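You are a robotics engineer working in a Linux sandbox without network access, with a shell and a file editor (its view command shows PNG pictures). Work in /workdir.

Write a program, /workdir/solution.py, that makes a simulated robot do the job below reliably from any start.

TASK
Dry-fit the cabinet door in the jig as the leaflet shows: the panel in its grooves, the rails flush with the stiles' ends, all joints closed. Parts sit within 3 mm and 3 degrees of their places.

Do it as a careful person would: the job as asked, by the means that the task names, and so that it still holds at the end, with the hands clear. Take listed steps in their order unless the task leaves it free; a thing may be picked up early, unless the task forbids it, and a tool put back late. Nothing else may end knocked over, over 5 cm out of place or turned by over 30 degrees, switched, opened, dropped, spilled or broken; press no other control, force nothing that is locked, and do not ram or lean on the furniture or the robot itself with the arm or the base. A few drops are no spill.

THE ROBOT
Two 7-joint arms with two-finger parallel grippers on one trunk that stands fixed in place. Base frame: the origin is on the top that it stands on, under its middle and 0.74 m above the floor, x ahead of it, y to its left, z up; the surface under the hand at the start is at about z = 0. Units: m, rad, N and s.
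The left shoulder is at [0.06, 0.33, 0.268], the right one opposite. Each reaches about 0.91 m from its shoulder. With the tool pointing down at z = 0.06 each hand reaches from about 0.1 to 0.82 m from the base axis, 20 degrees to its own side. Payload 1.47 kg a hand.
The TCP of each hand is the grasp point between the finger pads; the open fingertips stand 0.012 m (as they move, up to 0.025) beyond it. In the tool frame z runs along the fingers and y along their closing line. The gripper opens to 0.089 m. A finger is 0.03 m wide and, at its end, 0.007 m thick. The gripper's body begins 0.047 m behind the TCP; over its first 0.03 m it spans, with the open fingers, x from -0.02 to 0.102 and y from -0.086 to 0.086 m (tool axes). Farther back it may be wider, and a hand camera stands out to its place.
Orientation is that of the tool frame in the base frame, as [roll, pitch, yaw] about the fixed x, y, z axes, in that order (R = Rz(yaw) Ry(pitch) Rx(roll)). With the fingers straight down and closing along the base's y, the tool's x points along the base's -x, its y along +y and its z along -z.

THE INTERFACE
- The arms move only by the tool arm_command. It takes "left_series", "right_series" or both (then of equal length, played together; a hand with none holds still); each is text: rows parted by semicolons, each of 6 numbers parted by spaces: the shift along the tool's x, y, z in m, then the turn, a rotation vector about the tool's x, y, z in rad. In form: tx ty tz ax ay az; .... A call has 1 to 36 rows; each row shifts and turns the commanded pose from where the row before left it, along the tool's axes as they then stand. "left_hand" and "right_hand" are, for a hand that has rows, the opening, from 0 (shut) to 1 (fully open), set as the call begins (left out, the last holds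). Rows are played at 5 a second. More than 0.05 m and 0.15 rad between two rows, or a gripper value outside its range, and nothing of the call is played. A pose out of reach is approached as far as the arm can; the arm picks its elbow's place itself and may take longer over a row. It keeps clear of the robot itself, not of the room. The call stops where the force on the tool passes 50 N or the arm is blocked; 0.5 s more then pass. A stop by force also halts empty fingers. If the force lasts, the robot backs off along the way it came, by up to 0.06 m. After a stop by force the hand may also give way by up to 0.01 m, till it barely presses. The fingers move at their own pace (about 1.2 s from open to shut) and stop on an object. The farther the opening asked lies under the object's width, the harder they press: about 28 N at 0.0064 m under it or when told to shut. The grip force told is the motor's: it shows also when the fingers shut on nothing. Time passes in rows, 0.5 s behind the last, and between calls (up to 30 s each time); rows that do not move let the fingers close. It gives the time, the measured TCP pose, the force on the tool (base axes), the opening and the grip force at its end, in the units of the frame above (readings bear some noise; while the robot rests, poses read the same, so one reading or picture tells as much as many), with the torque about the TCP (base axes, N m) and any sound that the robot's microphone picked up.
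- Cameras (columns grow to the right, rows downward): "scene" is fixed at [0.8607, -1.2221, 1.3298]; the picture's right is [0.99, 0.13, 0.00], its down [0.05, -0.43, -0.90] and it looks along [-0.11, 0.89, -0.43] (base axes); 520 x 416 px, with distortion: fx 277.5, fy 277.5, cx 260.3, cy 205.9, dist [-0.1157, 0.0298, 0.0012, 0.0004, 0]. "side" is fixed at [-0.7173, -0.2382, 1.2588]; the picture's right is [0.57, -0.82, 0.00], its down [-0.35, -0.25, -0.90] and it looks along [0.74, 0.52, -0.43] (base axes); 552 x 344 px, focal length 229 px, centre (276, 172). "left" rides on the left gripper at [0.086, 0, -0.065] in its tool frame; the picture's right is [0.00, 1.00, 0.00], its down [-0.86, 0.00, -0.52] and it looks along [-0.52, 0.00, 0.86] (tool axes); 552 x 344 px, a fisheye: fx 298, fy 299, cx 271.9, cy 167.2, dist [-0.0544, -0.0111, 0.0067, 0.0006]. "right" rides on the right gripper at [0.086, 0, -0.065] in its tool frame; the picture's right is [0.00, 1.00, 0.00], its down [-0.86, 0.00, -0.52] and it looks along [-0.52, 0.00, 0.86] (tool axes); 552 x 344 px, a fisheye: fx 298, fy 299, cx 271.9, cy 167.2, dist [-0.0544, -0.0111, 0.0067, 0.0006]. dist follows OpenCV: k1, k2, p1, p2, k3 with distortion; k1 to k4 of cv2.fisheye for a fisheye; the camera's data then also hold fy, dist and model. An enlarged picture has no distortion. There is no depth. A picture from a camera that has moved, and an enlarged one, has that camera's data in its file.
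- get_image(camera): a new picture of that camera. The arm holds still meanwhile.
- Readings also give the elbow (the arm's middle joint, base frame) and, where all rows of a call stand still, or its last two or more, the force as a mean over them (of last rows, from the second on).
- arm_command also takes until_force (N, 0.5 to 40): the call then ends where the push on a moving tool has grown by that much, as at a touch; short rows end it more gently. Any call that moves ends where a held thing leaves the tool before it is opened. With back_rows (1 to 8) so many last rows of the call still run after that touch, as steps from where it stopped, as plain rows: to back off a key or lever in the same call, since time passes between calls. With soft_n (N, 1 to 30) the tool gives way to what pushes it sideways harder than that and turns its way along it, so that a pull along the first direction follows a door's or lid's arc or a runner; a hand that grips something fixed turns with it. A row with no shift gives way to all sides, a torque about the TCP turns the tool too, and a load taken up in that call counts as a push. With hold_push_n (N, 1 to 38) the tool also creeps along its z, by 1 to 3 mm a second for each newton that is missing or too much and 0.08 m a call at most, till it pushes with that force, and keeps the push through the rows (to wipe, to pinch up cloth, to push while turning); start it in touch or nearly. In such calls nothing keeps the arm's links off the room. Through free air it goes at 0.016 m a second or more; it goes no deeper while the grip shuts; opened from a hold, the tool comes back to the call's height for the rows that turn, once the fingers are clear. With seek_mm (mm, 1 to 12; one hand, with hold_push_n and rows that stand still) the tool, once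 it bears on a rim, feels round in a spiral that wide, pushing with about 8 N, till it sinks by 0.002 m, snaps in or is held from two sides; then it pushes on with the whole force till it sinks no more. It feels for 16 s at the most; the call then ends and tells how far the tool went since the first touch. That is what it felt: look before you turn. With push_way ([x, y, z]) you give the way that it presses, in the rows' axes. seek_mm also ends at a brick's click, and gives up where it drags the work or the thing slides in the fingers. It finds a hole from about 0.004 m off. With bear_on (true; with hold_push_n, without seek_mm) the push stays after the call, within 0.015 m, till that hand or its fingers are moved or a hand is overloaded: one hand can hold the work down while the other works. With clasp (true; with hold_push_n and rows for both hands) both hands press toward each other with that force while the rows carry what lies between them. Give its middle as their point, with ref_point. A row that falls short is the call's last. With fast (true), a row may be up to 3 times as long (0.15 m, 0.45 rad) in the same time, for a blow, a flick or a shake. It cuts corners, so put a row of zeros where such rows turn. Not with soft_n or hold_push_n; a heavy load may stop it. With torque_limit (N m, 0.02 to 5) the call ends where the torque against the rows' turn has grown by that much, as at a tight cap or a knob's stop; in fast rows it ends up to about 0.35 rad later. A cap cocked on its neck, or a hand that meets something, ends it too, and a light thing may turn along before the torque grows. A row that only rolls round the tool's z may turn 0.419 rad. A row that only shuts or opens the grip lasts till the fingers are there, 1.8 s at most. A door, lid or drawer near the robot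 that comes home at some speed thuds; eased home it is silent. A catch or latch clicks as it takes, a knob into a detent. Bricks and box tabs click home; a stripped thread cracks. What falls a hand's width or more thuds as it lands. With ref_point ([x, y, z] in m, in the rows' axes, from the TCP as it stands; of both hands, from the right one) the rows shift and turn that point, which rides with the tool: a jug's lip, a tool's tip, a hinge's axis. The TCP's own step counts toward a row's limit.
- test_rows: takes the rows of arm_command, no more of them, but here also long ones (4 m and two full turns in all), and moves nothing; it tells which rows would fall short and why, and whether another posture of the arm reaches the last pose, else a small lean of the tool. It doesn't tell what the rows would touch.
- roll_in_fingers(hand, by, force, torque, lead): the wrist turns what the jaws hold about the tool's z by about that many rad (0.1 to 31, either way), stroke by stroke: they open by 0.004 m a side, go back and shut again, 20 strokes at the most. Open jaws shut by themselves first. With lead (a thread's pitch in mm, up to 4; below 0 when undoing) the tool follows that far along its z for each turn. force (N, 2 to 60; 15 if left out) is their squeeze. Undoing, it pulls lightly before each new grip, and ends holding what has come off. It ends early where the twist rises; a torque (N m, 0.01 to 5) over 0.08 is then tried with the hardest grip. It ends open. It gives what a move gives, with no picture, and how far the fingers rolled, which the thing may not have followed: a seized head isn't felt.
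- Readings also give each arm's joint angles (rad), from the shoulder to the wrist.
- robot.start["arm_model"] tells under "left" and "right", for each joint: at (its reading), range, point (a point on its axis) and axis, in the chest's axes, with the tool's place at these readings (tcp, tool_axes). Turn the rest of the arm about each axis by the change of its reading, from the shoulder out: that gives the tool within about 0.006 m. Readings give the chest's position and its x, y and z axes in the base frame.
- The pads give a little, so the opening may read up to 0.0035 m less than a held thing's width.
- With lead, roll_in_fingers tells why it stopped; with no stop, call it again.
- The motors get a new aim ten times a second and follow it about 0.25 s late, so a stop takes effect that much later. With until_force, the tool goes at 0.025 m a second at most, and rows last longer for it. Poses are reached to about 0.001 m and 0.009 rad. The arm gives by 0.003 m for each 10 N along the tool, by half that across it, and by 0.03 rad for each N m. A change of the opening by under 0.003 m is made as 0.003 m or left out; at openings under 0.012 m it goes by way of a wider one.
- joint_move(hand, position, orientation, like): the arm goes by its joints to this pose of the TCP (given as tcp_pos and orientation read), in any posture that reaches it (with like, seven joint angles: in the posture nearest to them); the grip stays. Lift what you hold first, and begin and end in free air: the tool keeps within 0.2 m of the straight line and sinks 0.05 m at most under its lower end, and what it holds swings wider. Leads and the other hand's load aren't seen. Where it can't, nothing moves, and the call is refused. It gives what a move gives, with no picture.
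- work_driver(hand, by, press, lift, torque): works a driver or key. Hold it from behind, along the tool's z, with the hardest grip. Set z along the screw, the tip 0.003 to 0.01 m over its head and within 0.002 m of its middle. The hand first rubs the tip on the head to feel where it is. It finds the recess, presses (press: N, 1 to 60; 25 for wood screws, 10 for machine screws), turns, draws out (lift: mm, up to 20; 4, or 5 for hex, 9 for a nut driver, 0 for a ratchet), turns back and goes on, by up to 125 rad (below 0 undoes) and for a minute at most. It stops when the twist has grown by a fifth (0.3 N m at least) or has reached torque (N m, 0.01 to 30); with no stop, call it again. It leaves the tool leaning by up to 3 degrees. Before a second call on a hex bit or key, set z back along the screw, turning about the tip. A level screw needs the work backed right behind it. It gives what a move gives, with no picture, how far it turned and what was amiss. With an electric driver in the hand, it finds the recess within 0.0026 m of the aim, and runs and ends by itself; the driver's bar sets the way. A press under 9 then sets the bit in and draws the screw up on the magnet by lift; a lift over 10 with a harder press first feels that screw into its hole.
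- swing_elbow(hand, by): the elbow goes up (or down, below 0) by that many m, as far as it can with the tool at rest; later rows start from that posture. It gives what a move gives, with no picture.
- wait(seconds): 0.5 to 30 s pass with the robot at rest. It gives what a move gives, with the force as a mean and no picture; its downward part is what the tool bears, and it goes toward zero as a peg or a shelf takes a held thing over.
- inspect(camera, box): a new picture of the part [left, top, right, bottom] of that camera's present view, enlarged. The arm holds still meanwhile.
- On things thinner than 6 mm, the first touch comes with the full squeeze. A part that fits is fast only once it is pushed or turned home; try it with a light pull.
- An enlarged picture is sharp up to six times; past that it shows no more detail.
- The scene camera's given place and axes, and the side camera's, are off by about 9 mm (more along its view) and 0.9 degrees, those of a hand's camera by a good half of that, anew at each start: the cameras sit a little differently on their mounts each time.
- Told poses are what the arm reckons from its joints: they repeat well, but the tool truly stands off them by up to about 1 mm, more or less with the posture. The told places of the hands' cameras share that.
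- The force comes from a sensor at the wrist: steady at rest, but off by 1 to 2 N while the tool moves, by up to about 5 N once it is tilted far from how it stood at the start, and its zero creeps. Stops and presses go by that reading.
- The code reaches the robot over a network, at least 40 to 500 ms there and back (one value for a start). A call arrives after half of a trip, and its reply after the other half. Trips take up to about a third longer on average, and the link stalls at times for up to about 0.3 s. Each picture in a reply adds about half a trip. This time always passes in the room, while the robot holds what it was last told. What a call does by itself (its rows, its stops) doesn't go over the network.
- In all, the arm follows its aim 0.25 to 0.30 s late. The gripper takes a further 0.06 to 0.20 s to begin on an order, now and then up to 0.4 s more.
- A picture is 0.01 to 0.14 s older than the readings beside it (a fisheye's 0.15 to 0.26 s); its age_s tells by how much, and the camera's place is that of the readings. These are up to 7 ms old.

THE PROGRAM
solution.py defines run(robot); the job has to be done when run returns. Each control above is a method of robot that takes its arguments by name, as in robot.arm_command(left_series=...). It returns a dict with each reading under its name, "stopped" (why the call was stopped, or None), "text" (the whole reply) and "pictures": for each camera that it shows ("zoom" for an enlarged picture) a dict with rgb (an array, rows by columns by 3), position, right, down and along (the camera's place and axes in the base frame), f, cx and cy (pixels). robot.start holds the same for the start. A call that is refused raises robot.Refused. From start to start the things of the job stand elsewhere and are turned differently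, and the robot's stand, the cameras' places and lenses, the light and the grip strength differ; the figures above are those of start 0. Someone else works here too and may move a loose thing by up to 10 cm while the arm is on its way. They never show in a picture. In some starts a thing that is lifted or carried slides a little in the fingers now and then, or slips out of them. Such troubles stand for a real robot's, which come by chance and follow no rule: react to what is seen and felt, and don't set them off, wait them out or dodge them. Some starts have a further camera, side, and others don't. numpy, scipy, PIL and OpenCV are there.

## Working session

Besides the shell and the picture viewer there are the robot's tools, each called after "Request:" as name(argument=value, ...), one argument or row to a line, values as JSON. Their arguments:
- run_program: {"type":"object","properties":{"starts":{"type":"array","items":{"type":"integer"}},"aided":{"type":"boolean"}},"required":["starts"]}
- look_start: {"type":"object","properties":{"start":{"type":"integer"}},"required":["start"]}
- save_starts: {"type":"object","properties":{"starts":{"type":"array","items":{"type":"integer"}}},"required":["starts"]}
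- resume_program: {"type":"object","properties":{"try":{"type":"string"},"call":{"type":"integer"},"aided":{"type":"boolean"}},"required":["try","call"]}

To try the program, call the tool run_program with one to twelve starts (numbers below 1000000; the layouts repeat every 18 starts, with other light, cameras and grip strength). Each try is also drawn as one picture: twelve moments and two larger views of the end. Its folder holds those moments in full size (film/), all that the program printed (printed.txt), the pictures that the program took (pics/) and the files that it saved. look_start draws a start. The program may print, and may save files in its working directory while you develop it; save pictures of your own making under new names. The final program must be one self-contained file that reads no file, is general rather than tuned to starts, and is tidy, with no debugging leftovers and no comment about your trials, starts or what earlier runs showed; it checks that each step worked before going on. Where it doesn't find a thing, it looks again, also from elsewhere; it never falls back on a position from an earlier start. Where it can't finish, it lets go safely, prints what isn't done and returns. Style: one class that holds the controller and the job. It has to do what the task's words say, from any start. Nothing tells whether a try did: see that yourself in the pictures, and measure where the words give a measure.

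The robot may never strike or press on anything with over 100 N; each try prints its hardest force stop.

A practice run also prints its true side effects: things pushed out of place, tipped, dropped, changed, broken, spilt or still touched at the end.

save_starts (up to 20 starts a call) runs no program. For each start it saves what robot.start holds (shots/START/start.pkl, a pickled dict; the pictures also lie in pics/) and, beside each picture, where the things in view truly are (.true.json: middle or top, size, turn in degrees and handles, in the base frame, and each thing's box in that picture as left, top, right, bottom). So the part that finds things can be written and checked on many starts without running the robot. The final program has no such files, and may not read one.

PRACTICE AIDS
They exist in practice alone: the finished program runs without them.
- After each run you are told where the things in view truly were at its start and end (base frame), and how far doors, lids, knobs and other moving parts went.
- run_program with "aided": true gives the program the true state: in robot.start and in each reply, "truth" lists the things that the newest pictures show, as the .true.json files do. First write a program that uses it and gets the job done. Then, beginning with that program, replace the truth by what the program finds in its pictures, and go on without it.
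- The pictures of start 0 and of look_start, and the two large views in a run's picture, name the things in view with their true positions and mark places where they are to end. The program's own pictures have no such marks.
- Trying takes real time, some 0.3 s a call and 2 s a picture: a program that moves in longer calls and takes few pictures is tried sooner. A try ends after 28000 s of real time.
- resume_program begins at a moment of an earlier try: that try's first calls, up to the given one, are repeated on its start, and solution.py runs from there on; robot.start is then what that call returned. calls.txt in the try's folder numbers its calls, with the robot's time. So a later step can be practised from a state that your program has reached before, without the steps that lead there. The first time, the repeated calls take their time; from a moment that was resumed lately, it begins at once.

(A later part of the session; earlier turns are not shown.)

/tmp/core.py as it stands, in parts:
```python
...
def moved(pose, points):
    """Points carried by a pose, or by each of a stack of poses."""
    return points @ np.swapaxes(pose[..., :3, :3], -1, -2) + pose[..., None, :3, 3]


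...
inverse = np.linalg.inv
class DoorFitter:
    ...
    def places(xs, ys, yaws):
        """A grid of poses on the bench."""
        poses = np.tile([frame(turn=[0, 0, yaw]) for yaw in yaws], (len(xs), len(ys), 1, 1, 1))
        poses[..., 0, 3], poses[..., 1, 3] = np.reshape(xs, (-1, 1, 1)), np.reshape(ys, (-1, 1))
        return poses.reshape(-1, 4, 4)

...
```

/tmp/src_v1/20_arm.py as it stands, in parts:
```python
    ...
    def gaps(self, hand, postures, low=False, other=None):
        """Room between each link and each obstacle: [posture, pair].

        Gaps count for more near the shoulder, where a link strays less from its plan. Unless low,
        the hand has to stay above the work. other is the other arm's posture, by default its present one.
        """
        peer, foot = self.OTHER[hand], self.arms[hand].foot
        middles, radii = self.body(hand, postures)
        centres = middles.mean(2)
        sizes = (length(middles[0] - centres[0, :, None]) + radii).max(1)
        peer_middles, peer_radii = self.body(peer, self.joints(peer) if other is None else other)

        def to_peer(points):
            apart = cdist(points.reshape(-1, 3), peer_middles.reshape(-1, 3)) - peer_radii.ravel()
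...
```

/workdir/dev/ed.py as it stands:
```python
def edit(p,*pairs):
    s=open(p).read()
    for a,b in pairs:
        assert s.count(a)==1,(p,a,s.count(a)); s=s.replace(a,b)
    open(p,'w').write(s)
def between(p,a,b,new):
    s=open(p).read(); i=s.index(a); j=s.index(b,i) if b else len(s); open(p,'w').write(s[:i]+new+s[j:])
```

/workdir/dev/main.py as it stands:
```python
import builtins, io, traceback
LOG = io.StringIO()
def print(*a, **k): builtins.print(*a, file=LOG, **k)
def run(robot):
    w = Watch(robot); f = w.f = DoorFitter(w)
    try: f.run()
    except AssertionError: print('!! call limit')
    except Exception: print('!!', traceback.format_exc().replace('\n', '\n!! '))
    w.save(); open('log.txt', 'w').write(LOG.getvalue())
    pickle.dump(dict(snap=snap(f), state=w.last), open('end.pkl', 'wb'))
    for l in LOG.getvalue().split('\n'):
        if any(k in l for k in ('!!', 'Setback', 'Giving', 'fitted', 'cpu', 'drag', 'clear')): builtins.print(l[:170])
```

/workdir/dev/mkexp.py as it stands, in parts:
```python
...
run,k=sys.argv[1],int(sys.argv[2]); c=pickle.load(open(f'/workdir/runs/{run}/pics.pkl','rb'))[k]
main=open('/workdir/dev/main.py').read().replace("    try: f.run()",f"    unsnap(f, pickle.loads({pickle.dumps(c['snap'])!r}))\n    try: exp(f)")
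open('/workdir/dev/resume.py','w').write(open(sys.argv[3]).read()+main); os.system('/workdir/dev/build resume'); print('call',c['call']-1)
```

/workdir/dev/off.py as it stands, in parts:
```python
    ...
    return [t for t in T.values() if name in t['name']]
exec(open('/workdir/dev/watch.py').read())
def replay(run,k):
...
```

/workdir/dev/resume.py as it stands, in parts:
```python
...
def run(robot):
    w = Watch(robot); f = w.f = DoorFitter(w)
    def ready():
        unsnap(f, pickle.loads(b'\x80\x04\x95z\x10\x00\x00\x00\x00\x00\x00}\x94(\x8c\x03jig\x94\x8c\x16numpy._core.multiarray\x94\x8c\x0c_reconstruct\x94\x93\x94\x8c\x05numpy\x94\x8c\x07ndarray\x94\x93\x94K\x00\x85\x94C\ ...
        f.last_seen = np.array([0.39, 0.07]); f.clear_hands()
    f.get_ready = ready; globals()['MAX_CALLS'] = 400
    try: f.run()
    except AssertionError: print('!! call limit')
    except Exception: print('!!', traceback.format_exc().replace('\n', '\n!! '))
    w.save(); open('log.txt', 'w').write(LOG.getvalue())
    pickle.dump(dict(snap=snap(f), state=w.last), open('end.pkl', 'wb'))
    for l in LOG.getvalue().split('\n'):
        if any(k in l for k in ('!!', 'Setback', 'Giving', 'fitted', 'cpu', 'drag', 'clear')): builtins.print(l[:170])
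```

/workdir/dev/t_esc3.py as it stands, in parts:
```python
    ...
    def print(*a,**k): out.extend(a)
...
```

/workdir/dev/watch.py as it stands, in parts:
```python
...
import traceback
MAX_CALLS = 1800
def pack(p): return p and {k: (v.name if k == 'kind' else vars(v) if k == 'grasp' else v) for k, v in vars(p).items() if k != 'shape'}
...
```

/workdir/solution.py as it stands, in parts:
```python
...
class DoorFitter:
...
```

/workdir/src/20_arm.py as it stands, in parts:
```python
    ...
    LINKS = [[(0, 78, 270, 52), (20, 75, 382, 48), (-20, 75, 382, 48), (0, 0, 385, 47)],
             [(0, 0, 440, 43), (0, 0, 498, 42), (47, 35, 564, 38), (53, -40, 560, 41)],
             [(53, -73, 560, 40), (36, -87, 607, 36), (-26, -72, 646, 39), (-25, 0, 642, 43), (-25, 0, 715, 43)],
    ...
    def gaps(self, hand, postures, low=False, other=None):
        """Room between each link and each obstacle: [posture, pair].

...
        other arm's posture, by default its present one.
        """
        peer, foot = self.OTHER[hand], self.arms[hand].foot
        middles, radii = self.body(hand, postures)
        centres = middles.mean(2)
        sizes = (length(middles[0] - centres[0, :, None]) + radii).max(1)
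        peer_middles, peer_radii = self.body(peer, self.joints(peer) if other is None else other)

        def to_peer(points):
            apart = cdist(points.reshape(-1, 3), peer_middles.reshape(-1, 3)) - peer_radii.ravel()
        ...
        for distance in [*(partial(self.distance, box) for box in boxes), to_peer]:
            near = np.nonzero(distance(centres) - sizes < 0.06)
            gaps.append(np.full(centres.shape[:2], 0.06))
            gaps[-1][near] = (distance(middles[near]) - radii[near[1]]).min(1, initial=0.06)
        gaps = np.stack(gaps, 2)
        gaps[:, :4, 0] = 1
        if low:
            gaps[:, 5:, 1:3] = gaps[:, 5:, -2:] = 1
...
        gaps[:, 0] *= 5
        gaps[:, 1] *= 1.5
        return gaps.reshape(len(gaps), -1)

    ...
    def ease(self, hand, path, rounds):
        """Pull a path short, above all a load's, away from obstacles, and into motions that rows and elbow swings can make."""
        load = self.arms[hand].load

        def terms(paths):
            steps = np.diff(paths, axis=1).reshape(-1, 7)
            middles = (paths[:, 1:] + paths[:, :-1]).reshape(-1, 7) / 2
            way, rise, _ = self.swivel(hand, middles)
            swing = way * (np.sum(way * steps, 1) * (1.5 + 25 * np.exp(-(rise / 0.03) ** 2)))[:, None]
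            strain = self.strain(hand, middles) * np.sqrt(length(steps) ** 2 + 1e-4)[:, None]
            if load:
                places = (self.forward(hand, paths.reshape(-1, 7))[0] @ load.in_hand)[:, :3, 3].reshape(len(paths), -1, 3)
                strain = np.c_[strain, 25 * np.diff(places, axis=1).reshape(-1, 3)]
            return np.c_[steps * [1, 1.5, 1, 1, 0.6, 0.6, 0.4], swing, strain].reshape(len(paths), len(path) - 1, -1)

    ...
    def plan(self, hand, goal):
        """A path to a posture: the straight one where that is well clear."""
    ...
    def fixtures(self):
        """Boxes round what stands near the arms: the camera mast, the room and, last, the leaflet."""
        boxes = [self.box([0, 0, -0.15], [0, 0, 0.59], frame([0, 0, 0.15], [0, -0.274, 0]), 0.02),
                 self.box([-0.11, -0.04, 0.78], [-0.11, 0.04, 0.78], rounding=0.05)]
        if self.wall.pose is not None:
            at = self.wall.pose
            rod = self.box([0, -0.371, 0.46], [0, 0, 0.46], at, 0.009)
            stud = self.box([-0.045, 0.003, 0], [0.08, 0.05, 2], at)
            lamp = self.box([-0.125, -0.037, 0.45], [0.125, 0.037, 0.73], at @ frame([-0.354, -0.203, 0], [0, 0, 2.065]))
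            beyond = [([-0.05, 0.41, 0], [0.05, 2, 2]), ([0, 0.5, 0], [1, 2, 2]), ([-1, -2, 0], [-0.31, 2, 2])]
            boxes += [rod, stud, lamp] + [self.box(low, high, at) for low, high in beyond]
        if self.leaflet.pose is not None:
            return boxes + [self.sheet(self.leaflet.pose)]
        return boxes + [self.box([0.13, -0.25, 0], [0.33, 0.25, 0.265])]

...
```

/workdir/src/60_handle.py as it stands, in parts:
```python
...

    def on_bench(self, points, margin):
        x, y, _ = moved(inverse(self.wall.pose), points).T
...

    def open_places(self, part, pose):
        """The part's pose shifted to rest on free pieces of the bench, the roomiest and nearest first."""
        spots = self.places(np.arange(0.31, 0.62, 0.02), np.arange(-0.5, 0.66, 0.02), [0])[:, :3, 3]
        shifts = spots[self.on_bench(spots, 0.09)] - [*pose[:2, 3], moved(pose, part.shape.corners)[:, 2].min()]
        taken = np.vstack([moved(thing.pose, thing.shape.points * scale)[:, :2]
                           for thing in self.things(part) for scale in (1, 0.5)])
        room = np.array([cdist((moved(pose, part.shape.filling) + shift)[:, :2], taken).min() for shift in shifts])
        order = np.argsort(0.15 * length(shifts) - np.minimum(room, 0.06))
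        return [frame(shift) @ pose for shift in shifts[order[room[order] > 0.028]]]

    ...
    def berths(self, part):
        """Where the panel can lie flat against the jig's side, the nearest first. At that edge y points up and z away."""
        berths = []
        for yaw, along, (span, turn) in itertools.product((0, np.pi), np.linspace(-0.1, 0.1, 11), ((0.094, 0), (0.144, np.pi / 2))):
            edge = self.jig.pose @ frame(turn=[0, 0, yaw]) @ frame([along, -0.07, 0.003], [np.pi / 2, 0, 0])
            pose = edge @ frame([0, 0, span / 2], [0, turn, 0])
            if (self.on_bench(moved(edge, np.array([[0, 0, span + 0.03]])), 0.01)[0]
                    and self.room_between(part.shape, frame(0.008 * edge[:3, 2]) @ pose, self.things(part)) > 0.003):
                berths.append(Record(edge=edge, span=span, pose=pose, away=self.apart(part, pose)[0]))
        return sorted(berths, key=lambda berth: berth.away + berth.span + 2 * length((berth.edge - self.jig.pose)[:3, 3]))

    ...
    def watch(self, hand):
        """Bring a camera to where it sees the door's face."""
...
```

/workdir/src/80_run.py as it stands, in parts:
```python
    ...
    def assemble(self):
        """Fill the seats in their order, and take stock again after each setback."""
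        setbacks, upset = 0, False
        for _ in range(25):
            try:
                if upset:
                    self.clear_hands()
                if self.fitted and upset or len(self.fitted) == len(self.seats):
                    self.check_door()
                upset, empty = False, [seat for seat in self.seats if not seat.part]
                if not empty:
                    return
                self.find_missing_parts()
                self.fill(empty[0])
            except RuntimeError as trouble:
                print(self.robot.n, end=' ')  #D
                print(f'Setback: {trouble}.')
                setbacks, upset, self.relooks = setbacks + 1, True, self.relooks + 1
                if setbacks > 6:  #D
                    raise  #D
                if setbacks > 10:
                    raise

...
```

```bash
cd /workdir && cat > /tmp/e.py <<'E'
from ed import *
edit('src/20_arm.py',('(-22, 5, 525, 43), (0, 46, 518, 36)','(0, 0, 498, 42)'),('[-0.045, 0.003, 0], [0.06, 0.05, 2]','[-0.045, 0.003, 0], [0.08, 0.05, 2]'),
('''        gaps[:, 0] *= 5
''','''        gaps[:, 1, -2] = 2 * gaps[:, 1, -2] - 0.06
        gaps[:, 0] *= 5
'''),
('''        Gaps count for more near the shoulder, where a link strays less from its plan. Unless low,
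        the hand has to stay above the work. other is the other arm's posture, by default its present one.
''','''        Gaps count for more near the shoulder, where a link strays less from its plan, but the elbow
        gives the leaflet a wide berth. Unless low, the hand has to stay above the work. other is the
        other arm's posture, by default its present one.
'''))
E
dev/py /tmp/e.py; timeout 200 dev/py dev/t_esc3.py 6 1 17 0 2 4 5 7 9 12; (timeout 400 dev/py dev/t_carry.py 032_start0 032_start1 032_start5 032_start6 > /tmp/c1 & timeout 400 dev/py dev/t_carry.py 032_start7 032_start12 032_start17 032_start4 > /tmp/c2; wait); cut -c1-120 /tmp/c1 /tmp/c2
```

```text
6 [0.165 0.003] 1.52 slide [-0.06 -0.03  0.12] [ 2.3 -1.3] 26 (1, 'rod', 0.016) | 2 (0, 'leaflet', 0.051) | slide [ 0.  0. -0.] [ 2.4 -1. ] (2, 'rod', 0.06) 30
1 [0.19  0.045] 1.71 slide [-0.09  0.    0.  ] [ 2.2 -1.2] 13 (1, 'rod', 0.015) | 8 (0, 'leaflet', 0.003) | slide [0. 0. 0.] [ 2.  -0.5] (2, 'rod', 0.06) 25
17 [0.198 0.042] 1.54 slide [-0.1  -0.01  0.  ] [ 1.9 -0.7] 26 (1, 'rod', 0.016) | slide [ 0. -0.  0.] [ 1.6 -0.3] (0, 'leaflet', 0.053) 23
0 [0.197 0.043] 1.4 slide [-0.1 -0.  -0. ] [ 1.7 -0.9] 27 (1, 'rod', 0.016) | slide [ 0.  0. -0.] [ 1.5 -0.5] (2, 'rod', 0.06) 21
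2 [ 0.184 -0.006] 1.62 slide [-0.06 -0.02  0.  ] [ 2.3 -1.2] 24 (1, 'rod', 0.015) | 2 (2, 'rod', 0.06) | slide [-0. -0.  0.] [ 1.6 -0.7] (2, 'rod', 0.06) 27
4 [0.206 0.033] 1.61 slide [-0.1  0.  -0. ] [ 1.6 -0.8] 29 (1, 'rod', 0.015) | 2 (0, 'leaflet', 0.057) | slide [-0.  0. -0.] [ 1.6 -0.4] (2, 'rod', 0.06) 24
5 [0.174 0.041] 1.55 slide [-0.1  -0.02  0.12] [ 1.9 -0.8] 20 (1, 'rod', 0.016) | 3 (0, 'leaflet', 0.054) | slide [0. 0. 0.] [ 1.6 -0.4] (0, 'leaflet', 0.058) 25
7 [0.169 0.016] 1.54 slide [-0.08 -0.03  0.12] [ 2.1 -0.7] 21 (1, 'rod', 0.015) | 3 (0, 'leaflet', 0.055) | slide [0. 0. 0.] [ 2.3 -0.4] (2, 'rod', 0.06) 26
9 [0.197 0.014] 1.61 slide [-0.08 -0.01 -0.  ] [ 1.6 -0.8] 21 (1, 'rod', 0.015) | 2 (2, 'rod', 0.06) | slide [ 0.  0. -0.] [ 1.6 -0.5] (2, 'rod', 0.06) 27
12 [ 0.196 -0.036] 1.41 slide [-0.02 -0.   -0.  ] [ 1.6 -0.9] 27 (1, 'rod', 0.016) | slide [-0. -0. -0.] [ 1.6 -0.8] (2, 'rod', 0.06) 20
start0 28 stile r w19 o[27, 45] t[ 0  0 25] lean0 c25 - calls 4 rows 49 len 0.42 [ 0.47 -0.25] [0.54 0.02 0.2 ] 8s
start0 39 rail l w19 o[45, 45] t[  3   0 -16] lean15 c9 - calls 34 rows 260 len 0.69 [0.48 0.11] [0.72 0.44 0.23] 7s
start0 62 rail l w57 o[73] t[ 0 -4 22] lean15 c15 r calls 39 rows 212 len 0.70 [ 0.34 -0.07] [0.49 0.34 0.27] 26s
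start0 79 panel l w6 o[32, 32] t[ 22   0 -28] lean15 c7 - calls 20 rows 145 len 0.53 [0.43 0.02] [0.47 0.39 0.28] 6s
start0 90 stile r w19 o[45, 45] t[  0   0 -10] lean0 c3 - calls 5 rows 64 len 0.46 [ 0.47 -0.28] [0.52 0.02 0.25] 2s
start1 28 stile r w19 o[45, 45] t[ 0  0 10] lean0 c3 - calls 4 rows 52 len 0.34 [ 0.51 -0.06] [0.54 0.13 0.2 ] 2s
start1 41 rail l w19 o[35, 45] t[-12   0 -16] lean15 c9 - calls 13 rows 66 len 0.48 [0.38 0.13] [0.44 0.45 0.22] 4s
start1 56 rail l w57 o[83] t[ 0 -1 -5] lean0 c4 r calls 17 rows 173 len 1.08 [ 0.47 -0.09] [0.62 0.57 0.26] 15s
start1 73 panel l w6 o[32, 32] t[  0   0 -29] lean6 c5 - calls 12 rows 68 len 0.51 [0.44 0.13] [0.53 0.49 0.24] 2s
start1 84 stile r w19 o[45, 45] t[  0   0 -10] lean0 c4 - calls 4 rows 57 len 0.47 [ 0.5 -0.2] [0.53 0.13 0.23] 2s
start5 32 stile r w57 o[83] t[-40  -5   0] lean1 c10 l calls 16 rows 169 len 0.51 [ 0.44 -0.21] [0.5  0.02 0.29] 15s
start5 41 stile r w57 o[83] t[40  5  0] lean1 c9 l calls 16 rows 171 len 0.48 [ 0.43 -0.14] [0.5  0.02 0.29] 14s
start5 56 rail l w19 o[45, 45] t[  0   0 -17] lean0 c5 - calls 13 rows 165 len 0.46 [0.53 0.06] [0.59 0.34 0.23] 3s
start5 67 rail l w19 o[45, 45] t[  0   0 -17] lean0 c5 - calls 6 rows 87 len 0.55 [0.53 0.06] [0.61 0.45 0.22] 1s
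start5 82 rail l w57 o[83] t[0 3 0] lean2 c8 r calls 29 rows 166 len 0.91 [ 0.37 -0.2 ] [0.64 0.24 0.25] 20s
start5 99 panel l w6 o[32, 32] t[  8   0 -35] lean30 c10 - calls 21 rows 145 len 0.48 [0.41 0.02] [0.45 0.34 0.26] 6s
start5 110 stile r w19 o[45, 45] t[  0   0 -10] lean1 c3 - calls 4 rows 47 len 0.50 [ 0.45 -0.34] [0.51 0.02 0.23] 1s
start6 28 stile r w19 o[45, 45] t[ 0  0 10] lean0 c3 - calls 4 rows 47 len 0.35 [ 0.45 -0.15] [0.51 0.03 0.2 ] 3s
start6 39 rail l w19 o[45] t[  0   0 -23] lean0 c2 r calls 14 rows 104 len 0.48 [0.37 0.09] [0.61 0.27 0.25] 17s
start6 56 rail r w19 o[45, 45] t[ -3   0 -27] lean45 c18 - calls 7 rows 107 len 0.56 [ 0.36 -0.02] [0.52 0.34 0.26] 3s
start6 71 panel r w6 o[32, 32] t[ 22   0 -28] lean15 c7 - calls 5 rows 59 len 0.46 [0.42 0.03] [0.45 0.35 0.25] 3s
start6 82 stile r w19 o[45, 45] t[  0   0 -10] lean0 c4 - calls 5 rows 82 len 0.54 [ 0.45 -0.34] [0.5  0.03 0.25] 2s
start7 28 stile r w19 o[45, 45] t[ 0  0 10] lean0 c3 - calls 5 rows 70 len 0.49 [ 0.47 -0.39] [ 0.49 -0.06  0.23] 3s
start7 39 rail l w19 o[45, 45] t[  3   0 -16] lean15 c4 - calls 4 rows 46 len 0.51 [ 0.39 -0.05] [0.61 0.24 0.21] 1s
start7 54 rail l w57 o[83] t[  0   1 -12] lean3 c4 r calls 25 rows 149 len 0.67 [ 0.49 -0.07] [0.57 0.42 0.26] 16s
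start7 71 panel l w6 o[32, 32] t[ 0  0 29] lean7 c7 - calls 22 rows 157 len 0.60 [ 0.46 -0.06] [0.48 0.39 0.26] 5s
start7 82 stile r w19 o[45, 45] t[  0   0 -10] lean0 c3 - calls 5 rows 64 len 0.39 [ 0.48 -0.28] [ 0.55 -0.06  0.24] 2s
start12 28 stile r w19 o[45, 45] t[ 0  0 10] lean0 c3 - calls 4 rows 49 len 0.38 [ 0.52 -0.25] [ 0.53 -0.02  0.21] 3s
start12 39 rail l w19 o[45, 45] t[  0   0 -17] lean0 c6 - calls 11 rows 81 len 0.42 [ 0.44 -0.01] [0.57 0.22 0.22] 1s
start12 54 rail l w57 o[83] t[0 3 0] lean0 c6 r calls 14 rows 120 len 0.77 [ 0.49 -0.02] [0.62 0.53 0.26] 19s
start12 65 rail l w57 o[83] t[ 0 -3  0] lean0 c7 r calls 24 rows 108 len 0.77 [ 0.49 -0.02] [0.62 0.53 0.25] 22s
start12 82 panel l w6 o[32, 32] t[  0   0 -29] lean0 c6 - calls 18 rows 154 len 0.59 [ 0.42 -0.02] [0.53 0.41 0.26] 6s
start12 162 panel r w6 o[32, 32] t[-22   0 -28] lean15 c4 - calls 3 rows 42 len 0.26 [ 0.53 -0.02] [0.59 0.05 0.24] 4s
start12 175 stile r w19 o[45, 45] t[  0   0 -10] lean0 c3 - calls 4 rows 51 len 0.44 [ 0.52 -0.32] [ 0.53 -0.02  0.23] 1
start17 28 stile r w19 o[45, 45] t[ 0  0 10] lean8 c3 - calls 4 rows 61 len 0.36 [ 0.44 -0.21] [ 0.47 -0.01  0.2 ] 3s
start17 39 rail l w19 o[45, 45] t[  0   0 -17] lean0 c4 - calls 7 rows 102 len 0.50 [0.56 0.01] [0.63 0.34 0.23] 2s
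start17 54 rail l w19 o[45, 45] t[ -1   0 -15] lean30 c9 - calls 15 rows 127 len 0.69 [ 0.38 -0.02] [0.51 0.49 0.25] 3s
start17 69 panel r w6 o[32, 32] t[ -4   0 -28] lean15 c5 - calls 4 rows 63 len 0.45 [ 0.44 -0.01] [0.47 0.3  0.25] 4s
start17 80 stile r w19 o[45, 45] t[  0   0 -10] lean0 c3 - calls 5 rows 65 len 0.46 [ 0.47 -0.32] [ 0.48 -0.01  0.23] 2s
start4 28 stile r w19 o[45, 45] t[ 0  0 10] lean0 c3 - calls 4 rows 59 len 0.38 [ 0.45 -0.17] [0.5  0.04 0.21] 3s
start4 39 rail r w19 o[35, 45] t[ -8   0 -15] lean30 c7 - calls 4 rows 48 len 0.42 [0.37 0.13] [0.51 0.37 0.21] 2s
start4 54 rail r w57 o[83] t[  0  -5 -27] lean18 c18 l calls 21 rows 221 len 0.59 [ 0.46 -0.05] [0.5  0.27 0.27] 20s
start4 71 panel l w6 o[32, 32] t[  0   0 -29] lean0 c6 - calls 6 rows 47 len 0.50 [0.44 0.04] [0.5  0.39 0.25] 2s
start4 82 stile r w19 o[45, 45] t[  0   0 -10] lean0 c3 - calls 4 rows 49 len 0.52 [ 0.5  -0.34] [0.52 0.04 0.24] 2s
```

```bash
cd /workdir && cat > /tmp/e.py <<'E'
from ed import *
edit('src/20_arm.py',('''                strain = np.c_[strain, 25 * np.diff(places, axis=1).reshape(-1, 3)]
''','''                brink = np.maximum(0.12 - self.inland(places[:, 1:].reshape(-1, 3)), 0)
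                strain = np.c_[strain, 25 * np.diff(places, axis=1).reshape(-1, 3), 8 * brink]
'''),
('''Pull a path short, above all a load's, away from obstacles, and into motions that rows and elbow swings can make."""''',
 '''Pull a path short, away from obstacles, and into motions that rows and elbow swings can make.

        A load's own way counts most, and keeps over the bench.
        """'''))
edit('src/60_handle.py',('''    def on_bench(self, points, margin):
        x, y, _ = moved(inverse(self.wall.pose), points).T
        return (x < 0.702 - margin) & (y > margin - 1.08) & (y < 0.143 - margin)
''','''    def inland(self, points):
        """How far points are from the bench's edges."""
        x, y, _ = moved(inverse(self.wall.pose), points).T
        return np.min([0.702 - x, y + 1.08, 0.143 - y], 0)
'''),('spots[self.on_bench(spots, 0.09)]','spots[self.inland(spots) > 0.09]'),
('self.on_bench(moved(edge, np.array([[0, 0, span + 0.03]])), 0.01)[0]','self.inland(moved(edge, np.array([[0, 0, span + 0.03]])))[0] > 0.01'))
edit('src/80_run.py',('range(25)','range(45)'),('setbacks > 10:','setbacks > 15:'),('setbacks > 6:','setbacks > 8:'))
edit('dev/watch.py',('MAX_CALLS = 1800','MAX_CALLS = 2200'),("if any(k in l for k in ('!!', 'Setback', 'Giving', 'fitted', 'cpu', 'drag', 'clear')): builtins.print(l[:170])","if any(k in l for k in ('!!', 'Setback', 'Giving', 'fitted', 'drag ', 'clear')) and 'held thing' not in l and l[-40:-30] != last: builtins.print(l[:130 if '!!' in l else 70]); last = '!!' in l and l[-40:-30]"),("    for l in LOG.getvalue().split","    last = None\n    for l in LOG.getvalue().split"))
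E
dev/py /tmp/e.py; grep -n "on_bench" src/*.py; timeout 300 dev/py dev/t_carry.py 032_start0 | cut -c1-120; dev/build;  mkdir -p backup/src_033 && cp src/*.py backup/src_033/
```

```text
start0 28 stile r w19 o[27, 45] t[ 0  0 25] lean0 c25 - calls 4 rows 49 len 0.42 [ 0.47 -0.25] [0.54 0.02 0.2 ] 8s
start0 39 rail l w19 o[45, 45] t[  3   0 -16] lean15 c9 - calls 36 rows 281 len 0.53 [0.48 0.11] [0.58 0.44 0.24] 8s
start0 62 rail l w57 o[73] t[ 0 -4 22] lean15 c15 r calls 38 rows 214 len 0.70 [ 0.34 -0.07] [0.49 0.34 0.27] 29s
start0 79 panel l w6 o[32, 32] t[ 22   0 -28] lean15 c7 - calls 18 rows 124 len 0.53 [0.43 0.02] [0.47 0.39 0.28] 7s
start0 90 stile r w19 o[45, 45] t[  0   0 -10] lean0 c3 - calls 5 rows 64 len 0.46 [ 0.47 -0.28] [0.52 0.02 0.25] 2s
Traceback (most recent call last):
  File "/tmp/e.py", line 21, in <module>
    edit('dev/watch.py',('MAX_CALLS = 1800','MAX_CALLS = 2200'),("if any(k in l for k in ('!!', 'Setback', 'Giving', 'fitted', 'cpu', 'drag', 'clear')): builtins.print(l[:170])","if any(k in l for k in ('!!', 'Setback', 'Giving', 'fitted', 'drag ', 'clear')) and 'held thing' not in l and l[-40:-30] != last: builtins.print(l[:130 if '!!' in l else 70]); last = '!!' in l and l[-40:-30]"),("    for l in LOG.getvalue().split","    last = None\n    for l in LOG.getvalue().split"))
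    ~~~~^^^^^^^^^^^^^^^^^^^^^^^^^^^^^^^^^^^^^^^^^^^^^^^^^^^^^^^^^^^^^^^^^^^^^^^^^^^^^^^^^^^^^^^^^^^^^^^^^^^^^^^^^^^^^^^^^^^^^^^^^^^^^^^^^^^^^^^^^^^^^^^^^^^^^^^^^^^^^^^^^^^^^^^^^^^^^^^^^^^^^^^^^^^^^^^^^^^^^^^^^^^^^^^^^^^^^^^^^^^^^^^^^^^^^^^^^^^^^^^^^^^^^^^^^^^^^^^^^^^^^^^^^^^^^^^^^^^^^^^^^^^^^^^^^^^^^^^^^^^^^^^^^^^^^^^^^^^^^^^^^^^^^^^^^^^^^^^^^^^^^^^^^^^^^^^^^^^^^^^^^^^^^^^^^^^^^^^^^^^^^^^^^^^^^^^^^^^^^^^^^^^^^^^^^^^^^^^^^^^^^^^^^^^^^^^^^^^^^^^^^^^^^^^^^^^^^^^^^^^^^^^^^^^^^^^^
  File "/workdir/dev/ed.py", line 4, in edit
    assert s.count(a)==1,(p,a,s.count(a)); s=s.replace(a,b)
           ^^^^^^^^^^^^^
AssertionError: ('dev/watch.py', "if any(k in l for k in ('!!', 'Setback', 'Giving', 'fitted', 'cpu', 'drag', 'clear')): builtins.print(l[:170])", 0)
```

```bash
cd /workdir && cat > /tmp/e.py <<'E'
from ed import *
edit('dev/watch.py',('MAX_CALLS = 1800','MAX_CALLS = 2200'))
between('dev/main.py',"    for l in LOG.getvalue().split",None,'''    shown = 0
    for l in LOG.getvalue().split('\\n'):
        if any(k in l for k in ('!!', 'Setback', 'Giving', 'fitted', 'drag ', 'clear')) and 'held thing' not in l:
            shown += 'leant' in l
            if shown < 5 or 'leant' not in l: builtins.print(l[:130 if '!!' in l else 70])
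''')
E
dev/py /tmp/e.py; dev/build; cat > dev/final <<'E'
#!/bin/sh
cd /workdir && { cat src/*.py | grep -v '#D$'; printf '\n\ndef run(robot):\n    DoorFitter(robot).run()\n'; } > solution.py && python3 -m py_compile solution.py
E
chmod +x dev/final; tail -12 solution.py
```

```text
def run(robot):
    w = Watch(robot); f = w.f = DoorFitter(w)
    try: f.run()
    except AssertionError: print('!! call limit')
    except Exception: print('!!', traceback.format_exc().replace('\n', '\n!! '))
    w.save(); open('log.txt', 'w').write(LOG.getvalue())
    pickle.dump(dict(snap=snap(f), state=w.last), open('end.pkl', 'wb'))
    shown = 0
    for l in LOG.getvalue().split('\n'):
        if any(k in l for k in ('!!', 'Setback', 'Giving', 'fitted', 'drag ', 'clear')) and 'held thing' not in l:
            shown += 'leant' in l
            if shown < 5 or 'leant' not in l: builtins.print(l[:130 if '!!' in l else 70])
```

Request:
run_program(
  starts=[100,101,102,103,104,105,106,107,108,109,110,111],
  aided=true,
)

```text
start 100: the program ran to its end; ended at 1556 s after 728 calls; force stops 0; side effects: none; picture: runs/033_start100/film.png
truly, at the start (base frame, m): door jig middle [0.551, 0.03, 0.055], turned -65.0 degrees; grooved stile middle [0.482, -0.264, 0.038], turned -160.0 degrees; tenoned rail middle [0.363, 0.28, 0.047], turned -108.0 degrees; tenoned rail middle [0.495, 0.459, 0.047], turned -151.0 degrees; thin door panel middle [0.443, 0.351, 0.056], turned 86.0 degrees; grooved stile middle [0.506, -0.329, 0.038], turned -160.0 degrees; leaflet middle [0.206, -0.017, 0.133], turned 86.0 degrees; stile board middle [0.494, -0.296, 0.011], turned 110.0 degrees
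truly, at the end (base frame, m): door jig middle [0.551, 0.03, 0.055], turned -65.0 degrees; grooved stile middle [0.551, 0.03, 0.049], turned -64.0 degrees; tenoned rail middle [0.591, -0.053, 0.115], turned 115.0 degrees; tenoned rail middle [0.512, 0.112, 0.115], turned -65.0 degrees; thin door panel middle [0.552, 0.028, 0.114], turned -64.0 degrees; grooved stile middle [0.551, 0.029, 0.182], turned -65.0 degrees; rail board middle [0.488, 0.348, 0.012], turned 86.0 degrees; stile board middle [0.494, -0.296, 0.011], turned 110.0 degrees
270 Setback: the rail slipped out of the right hand.
The door is dry-fitted.

start 101: the program ran to its end; ended at 2807 s after 1183 calls; force stops 0; side effects: none; picture: runs/033_start101/film.png
truly, at the start (base frame, m): 
truly, at the end (base frame, m): door jig middle [0.548, 0.066, 0.055], turned -64.0 degrees; grooved stile middle [0.548, 0.066, 0.049], turned -64.0 degrees; tenoned rail middle [0.589, -0.016, 0.115], turned 116.0 degrees; tenoned rail middle [0.507, 0.149, 0.115], turned -64.0 degrees; thin door panel middle [0.547, 0.067, 0.114], turned -64.0 degrees; grooved stile middle [0.549, 0.065, 0.182], turned -64.0 degrees; rail board middle [0.497, 0.367, 0.012], turned 86.0 degrees; stile board middle [0.517, -0.296, 0.011], turned 94.0 degrees
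343 Setback: the rail is no longer where it was.
824 Setback: no stile can be grasped.
869 Setback: no stile can be grasped.
919 Setback: no stile can be grasped.
967 Setback: no stile can be grasped.
1028 Setback: no stile can be grasped.
1081 Setback: no stile can be grasped.
1130 Setback: no stile can be grasped.
1180 Setback: no stile can be grasped.
Giving up: no stile can be grasped.
Not fitted: bottom stile.

start 102: the program ran to its end; ended at 1494 s after 695 calls; force stops 0; side effects: none; picture: runs/033_start102/film.png
truly, at the start (base frame, m): door jig middle [0.526, -0.018, 0.055], turned 176.0 degrees; grooved stile middle [0.524, -0.247, 0.038], turned -180.0 degrees; tenoned rail middle [0.567, 0.222, 0.047], turned 179.0 degrees; tenoned rail middle [0.599, 0.528, 0.01], turned -45.0 degrees; thin door panel middle [0.424, 0.409, 0.056], turned 85.0 degrees; grooved stile middle [0.524, -0.317, 0.038], turned -180.0 degrees; rail board middle [0.469, 0.405, 0.012], turned 85.0 degrees; leaflet middle [0.196, -0.036, 0.133], turned 81.0 degrees; stile board middle [0.524, -0.282, 0.011], turned 90.0 degrees
truly, at the end (base frame, m): door jig middle [0.526, -0.018, 0.055], turned 176.0 degrees; grooved stile middle [0.526, -0.018, 0.049], turned 176.0 degrees; tenoned rail middle [0.435, -0.012, 0.115], turned -4.0 degrees; tenoned rail middle [0.618, -0.024, 0.115], turned 176.0 degrees; thin door panel middle [0.527, -0.018, 0.114], turned -4.0 degrees; grooved stile middle [0.526, -0.018, 0.182], turned 176.0 degrees; rail board middle [0.468, 0.405, 0.012], turned 85.0 degrees; stile board middle [0.524, -0.283, 0.011], turned 90.0 degrees
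255 Setback: the stile slipped out of the right hand.
306 Setback: the stile is no longer where it was.
The door is dry-fitted.

start 103: the program ran to its end; ended at 1261 s after 612 calls; force stops 0; side effects: none; picture: runs/033_start103/film.png
truly, at the start (base frame, m): 
truly, at the end (base frame, m): door jig middle [0.515, -0.064, 0.055], turned -2.0 degrees; grooved stile middle [0.515, -0.064, 0.049], turned 177.0 degrees; tenoned rail middle [0.424, -0.06, 0.115], turned -3.0 degrees; tenoned rail middle [0.607, -0.068, 0.115], turned 178.0 degrees; thin door panel middle [0.516, -0.064, 0.114], turned -2.0 degrees; grooved stile middle [0.515, -0.064, 0.182], turned 178.0 degrees; rail board middle [0.481, 0.379, 0.012], turned 86.0 degrees; stile board middle [0.478, -0.29, 0.011], turned 96.0 degrees
The door is dry-fitted.

start 104: the program ran to its end; ended at 1642 s after 750 calls; force stops 0; side effects: none; picture: runs/033_start104/film.png
truly, at the start (base frame, m): door jig middle [0.455, 0.03, 0.055], turned 117.0 degrees; grooved stile middle [0.518, -0.376, 0.033], turned 19.0 degrees; tenoned rail middle [0.373, 0.409, 0.047], turned -56.0 degrees; tenoned rail middle [0.475, 0.237, 0.015], turned 140.0 degrees; thin door panel middle [0.445, 0.36, 0.056], turned 90.0 degrees; grooved stile middle [0.523, -0.279, 0.038], turned 173.0 degrees; rail board middle [0.49, 0.36, 0.012], turned 90.0 degrees; leaflet middle [0.186, -0.047, 0.133], turned 86.0 degrees; stile board middle [0.528, -0.244, 0.011], turned 83.0 degrees
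truly, at the end (base frame, m): door jig middle [0.455, 0.03, 0.055], turned 117.0 degrees; grooved stile middle [0.455, 0.03, 0.049], turned 117.0 degrees; tenoned rail middle [0.413, 0.112, 0.115], turned -63.0 degrees; tenoned rail middle [0.497, -0.052, 0.115], turned 117.0 degrees; thin door panel middle [0.455, 0.029, 0.114], turned -63.0 degrees; grooved stile middle [0.454, 0.03, 0.182], turned -63.0 degrees; rail board middle [0.49, 0.36, 0.012], turned 90.0 degrees; stile board middle [0.528, -0.244, 0.011], turned 83.0 degrees
The door is dry-fitted.

start 105: the program ran to its end; ended at 1587 s after 678 calls; force stops 0; side effects: none; picture: runs/033_start105/film.png
truly, at the start (base frame, m): 
truly, at the end (base frame, m): door jig middle [0.525, 0.055, 0.055], turned -123.0 degrees; grooved stile middle [0.525, 0.056, 0.049], turned -123.0 degrees; tenoned rail middle [0.575, 0.133, 0.115], turned -123.0 degrees; tenoned rail middle [0.476, -0.021, 0.115], turned 57.0 degrees; thin door panel middle [0.526, 0.056, 0.114], turned 57.0 degrees; grooved stile middle [0.525, 0.055, 0.182], turned -123.0 degrees; stile board middle [0.486, -0.339, 0.011], turned 88.0 degrees; rail board middle [0.463, 0.379, 0.012], turned 75.0 degrees
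The door is dry-fitted.

start 106: the program ran to its end; ended at 1545 s after 682 calls; force stops 0; side effects: none; picture: runs/033_start106/film.png
truly, at the start (base frame, m): door jig middle [0.455, 0.062, 0.055], turned 92.0 degrees; grooved stile middle [0.435, -0.13, 0.029], turned -2.0 degrees; tenoned rail middle [0.36, 0.395, 0.047], turned -65.0 degrees; tenoned rail middle [0.588, 0.302, 0.047], turned -149.0 degrees; thin door panel middle [0.44, 0.372, 0.056], turned 90.0 degrees; grooved stile middle [0.485, -0.311, 0.038], turned 166.0 degrees; rail board middle [0.485, 0.372, 0.012], turned 90.0 degrees; leaflet middle [0.177, -0.046, 0.133], turned 87.0 degrees; stile board middle [0.494, -0.277, 0.011], turned 76.0 degrees
truly, at the end (base frame, m): door jig middle [0.455, 0.062, 0.055], turned 92.0 degrees; grooved stile middle [0.455, 0.062, 0.049], turned 92.0 degrees; tenoned rail middle [0.452, 0.153, 0.115], turned -88.0 degrees; tenoned rail middle [0.458, -0.029, 0.115], turned 92.0 degrees; thin door panel middle [0.455, 0.061, 0.114], turned -88.0 degrees; grooved stile middle [0.455, 0.063, 0.182], turned -88.0 degrees; rail board middle [0.485, 0.372, 0.012], turned 90.0 degrees; stile board middle [0.494, -0.277, 0.011], turned 76.0 degrees
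The door is dry-fitted.

start 107: the program ran to its end; ended at 1652 s after 693 calls; force stops 0; side effects: none; picture: runs/033_start107/film.png
truly, at the start (base frame, m): door jig middle [0.475, -0.006, 0.055], turned -169.0 degrees; grooved stile middle [0.442, -0.203, 0.037], turned -30.0 degrees; tenoned rail middle [0.631, 0.34, 0.047], turned 99.0 degrees; tenoned rail middle [0.513, 0.494, 0.047], turned -170.0 degrees; thin door panel middle [0.444, 0.301, 0.056], turned 65.0 degrees; grooved stile middle [0.476, -0.323, 0.038], turned 175.0 degrees; leaflet middle [0.198, 0.042, 0.133], turned 88.0 degrees; stile board middle [0.479, -0.288, 0.011], turned 85.0 degrees; rail board middle [0.484, 0.282, 0.012], turned 65.0 degrees
truly, at the end (base frame, m): door jig middle [0.475, -0.006, 0.055], turned -169.0 degrees; grooved stile middle [0.475, -0.006, 0.049], turned 11.0 degrees; tenoned rail middle [0.385, -0.024, 0.115], turned 11.0 degrees; tenoned rail middle [0.566, 0.011, 0.115], turned -169.0 degrees; thin door panel middle [0.475, -0.006, 0.114], turned 11.0 degrees; grooved stile middle [0.475, -0.007, 0.182], turned -169.0 degrees; rail board middle [0.485, 0.282, 0.012], turned 65.0 degrees; stile board middle [0.479, -0.287, 0.011], turned 85.0 degrees
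412 Setback: the panel slipped out of the right hand.
607 Setback: the stile slipped out of the right hand.
The door is dry-fitted.

start 108: the program ran to its end; ended at 1909 s after 903 calls; force stops 0; side effects: none; picture: runs/033_start108/film.png
truly, at the start (base frame, m): door jig middle [0.466, 0.02, 0.055], turned -102.0 degrees; grooved stile middle [0.539, -0.248, 0.038], turned -179.0 degrees; tenoned rail middle [0.585, 0.444, 0.047], turned 179.0 degrees; tenoned rail middle [0.362, 0.337, 0.015], turned -174.0 degrees; thin door panel middle [0.43, 0.389, 0.056], turned 86.0 degrees; grooved stile middle [0.518, -0.283, 0.038], turned -180.0 degrees; leaflet middle [0.197, 0.043, 0.133], turned 80.0 degrees; rail board middle [0.475, 0.386, 0.012], turned 86.0 degrees; stile board middle [0.518, -0.248, 0.011], turned 90.0 degrees
truly, at the end (base frame, m): door jig middle [0.466, 0.02, 0.055], turned -102.0 degrees; grooved stile middle [0.467, 0.02, 0.049], turned -102.0 degrees; tenoned rail middle [0.486, 0.11, 0.115], turned -102.0 degrees; tenoned rail middle [0.447, -0.069, 0.115], turned 77.0 degrees; thin door panel middle [0.467, 0.02, 0.114], turned -102.0 degrees; grooved stile middle [0.467, 0.02, 0.182], turned -102.0 degrees; rail board middle [0.473, 0.386, 0.012], turned 86.0 degrees; stile board middle [0.518, -0.248, 0.011], turned 90.0 degrees
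   drag left rail [0.363  0.3361 0.0139] to [0.31   0.34   0.0139] -0.
The door is dry-fitted.

start 109: the program ran to its end; ended at 2151 s after 1055 calls; force stops 0; side effects: none; picture: runs/033_start109/film.png
truly, at the start (base frame, m): door jig middle [0.529, 0.128, 0.055], turned -2.0 degrees; grooved stile middle [0.508, -0.056, 0.029], turned 4.0 degrees; tenoned rail middle [0.379, 0.455, 0.047], turned -105.0 degrees; tenoned rail middle [0.472, 0.571, 0.051], turned 94.0 degrees; thin door panel middle [0.443, 0.493, 0.056], turned 89.0 degrees; grooved stile middle [0.498, -0.202, 0.038], turned -179.0 degrees; stile board middle [0.498, -0.167, 0.011], turned 91.0 degrees; leaflet middle [0.19, 0.045, 0.133], turned 98.0 degrees
truly, at the end (base frame, m): door jig middle [0.529, 0.128, 0.055], turned -2.0 degrees; grooved stile middle [0.53, 0.128, 0.049], turned -2.0 degrees; tenoned rail middle [0.437, 0.131, 0.115], turned -2.0 degrees; tenoned rail middle [0.621, 0.125, 0.115], turned 178.0 degrees; thin door panel middle [0.529, 0.128, 0.114], turned -2.0 degrees; grooved stile middle [0.529, 0.128, 0.182], turned 178.0 degrees; rail board middle [0.492, 0.492, 0.012], turned 89.0 degrees; stile board middle [0.498, -0.167, 0.011], turned 91.0 degrees
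The door is dry-fitted.

start 110: the program ran to its end; ended at 3398 s after 1722 calls; force stops 0; side effects: none; picture: runs/033_start110/film.png
truly, at the start (base frame, m): door jig middle [0.502, 0.016, 0.055], turned 163.0 degrees; grooved stile middle [0.525, -0.197, 0.034], turned -41.0 degrees; tenoned rail middle [0.35, 0.405, 0.047], turned -109.0 degrees; tenoned rail middle [0.451, 0.393, 0.051], turned -70.0 degrees; thin door panel middle [0.417, 0.403, 0.056], turned 110.0 degrees; grooved stile middle [0.461, -0.32, 0.038], turned 156.0 degrees; leaflet middle [0.184, -0.006, 0.133], turned 93.0 degrees
truly, at the end (base frame, m): door jig middle [0.502, 0.016, 0.055], turned 163.0 degrees; grooved stile middle [0.502, 0.016, 0.049], turned -17.0 degrees; tenoned rail middle [0.415, 0.043, 0.115], turned -17.0 degrees; tenoned rail middle [0.59, -0.012, 0.115], turned 163.0 degrees; thin door panel middle [0.502, 0.016, 0.114], turned 163.0 degrees; grooved stile middle [0.502, 0.016, 0.182], turned 163.0 degrees; rail board middle [0.463, 0.419, 0.012], turned 110.0 degrees; stile board middle [0.475, -0.288, 0.011], turned 66.0 degrees
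truly, parts that move: work light head turns from 0 (shut) to 60 (open) degrees: 0 at the start, 0 to 0 on the way, 0 at the end
579 Setback: the rail slipped out of the left hand.
886 Setback: the panel slipped out of the left hand.
1022 Setback: the panel slipped out of the left hand.
   drag left panel [0.332  0.2026 0.003 ] to [0.5663 0.1527 0.003 ] -0
   drag left panel [0.5377 0.1661 0.003 ] to [0.5399 0.1346 0.003 ] -0
1478 Setback: the panel slipped out of the right hand.
The door is dry-fitted.

start 111: the program ran to its end; ended at 2176 s after 1025 calls; force stops 0; side effects: none; picture: runs/033_start111/film.png
truly, at the start (base frame, m): 
truly, at the end (base frame, m): door jig middle [0.524, 0.01, 0.055], turned 146.0 degrees; grooved stile middle [0.524, 0.01, 0.049], turned 146.0 degrees; tenoned rail middle [0.601, -0.041, 0.115], turned 147.0 degrees; tenoned rail middle [0.449, 0.061, 0.115], turned -34.0 degrees; thin door panel middle [0.525, 0.01, 0.114], turned -34.0 degrees; grooved stile middle [0.523, 0.011, 0.182], turned 146.0 degrees; rail board middle [0.477, 0.423, 0.012], turned 73.0 degrees; stile board middle [0.508, -0.288, 0.011], turned 73.0 degrees
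   drag left rail [0.361  0.4107 0.015 ] to [0.31  0.44  0.015] -0.0 [
   drag left rail [0.3555 0.4135 0.0145] to [0.31   0.44   0.0145] -0.
   drag left rail [0.3485 0.4173 0.0095] to [0.31   0.44   0.0095] -0.
The door is dry-fitted.
```

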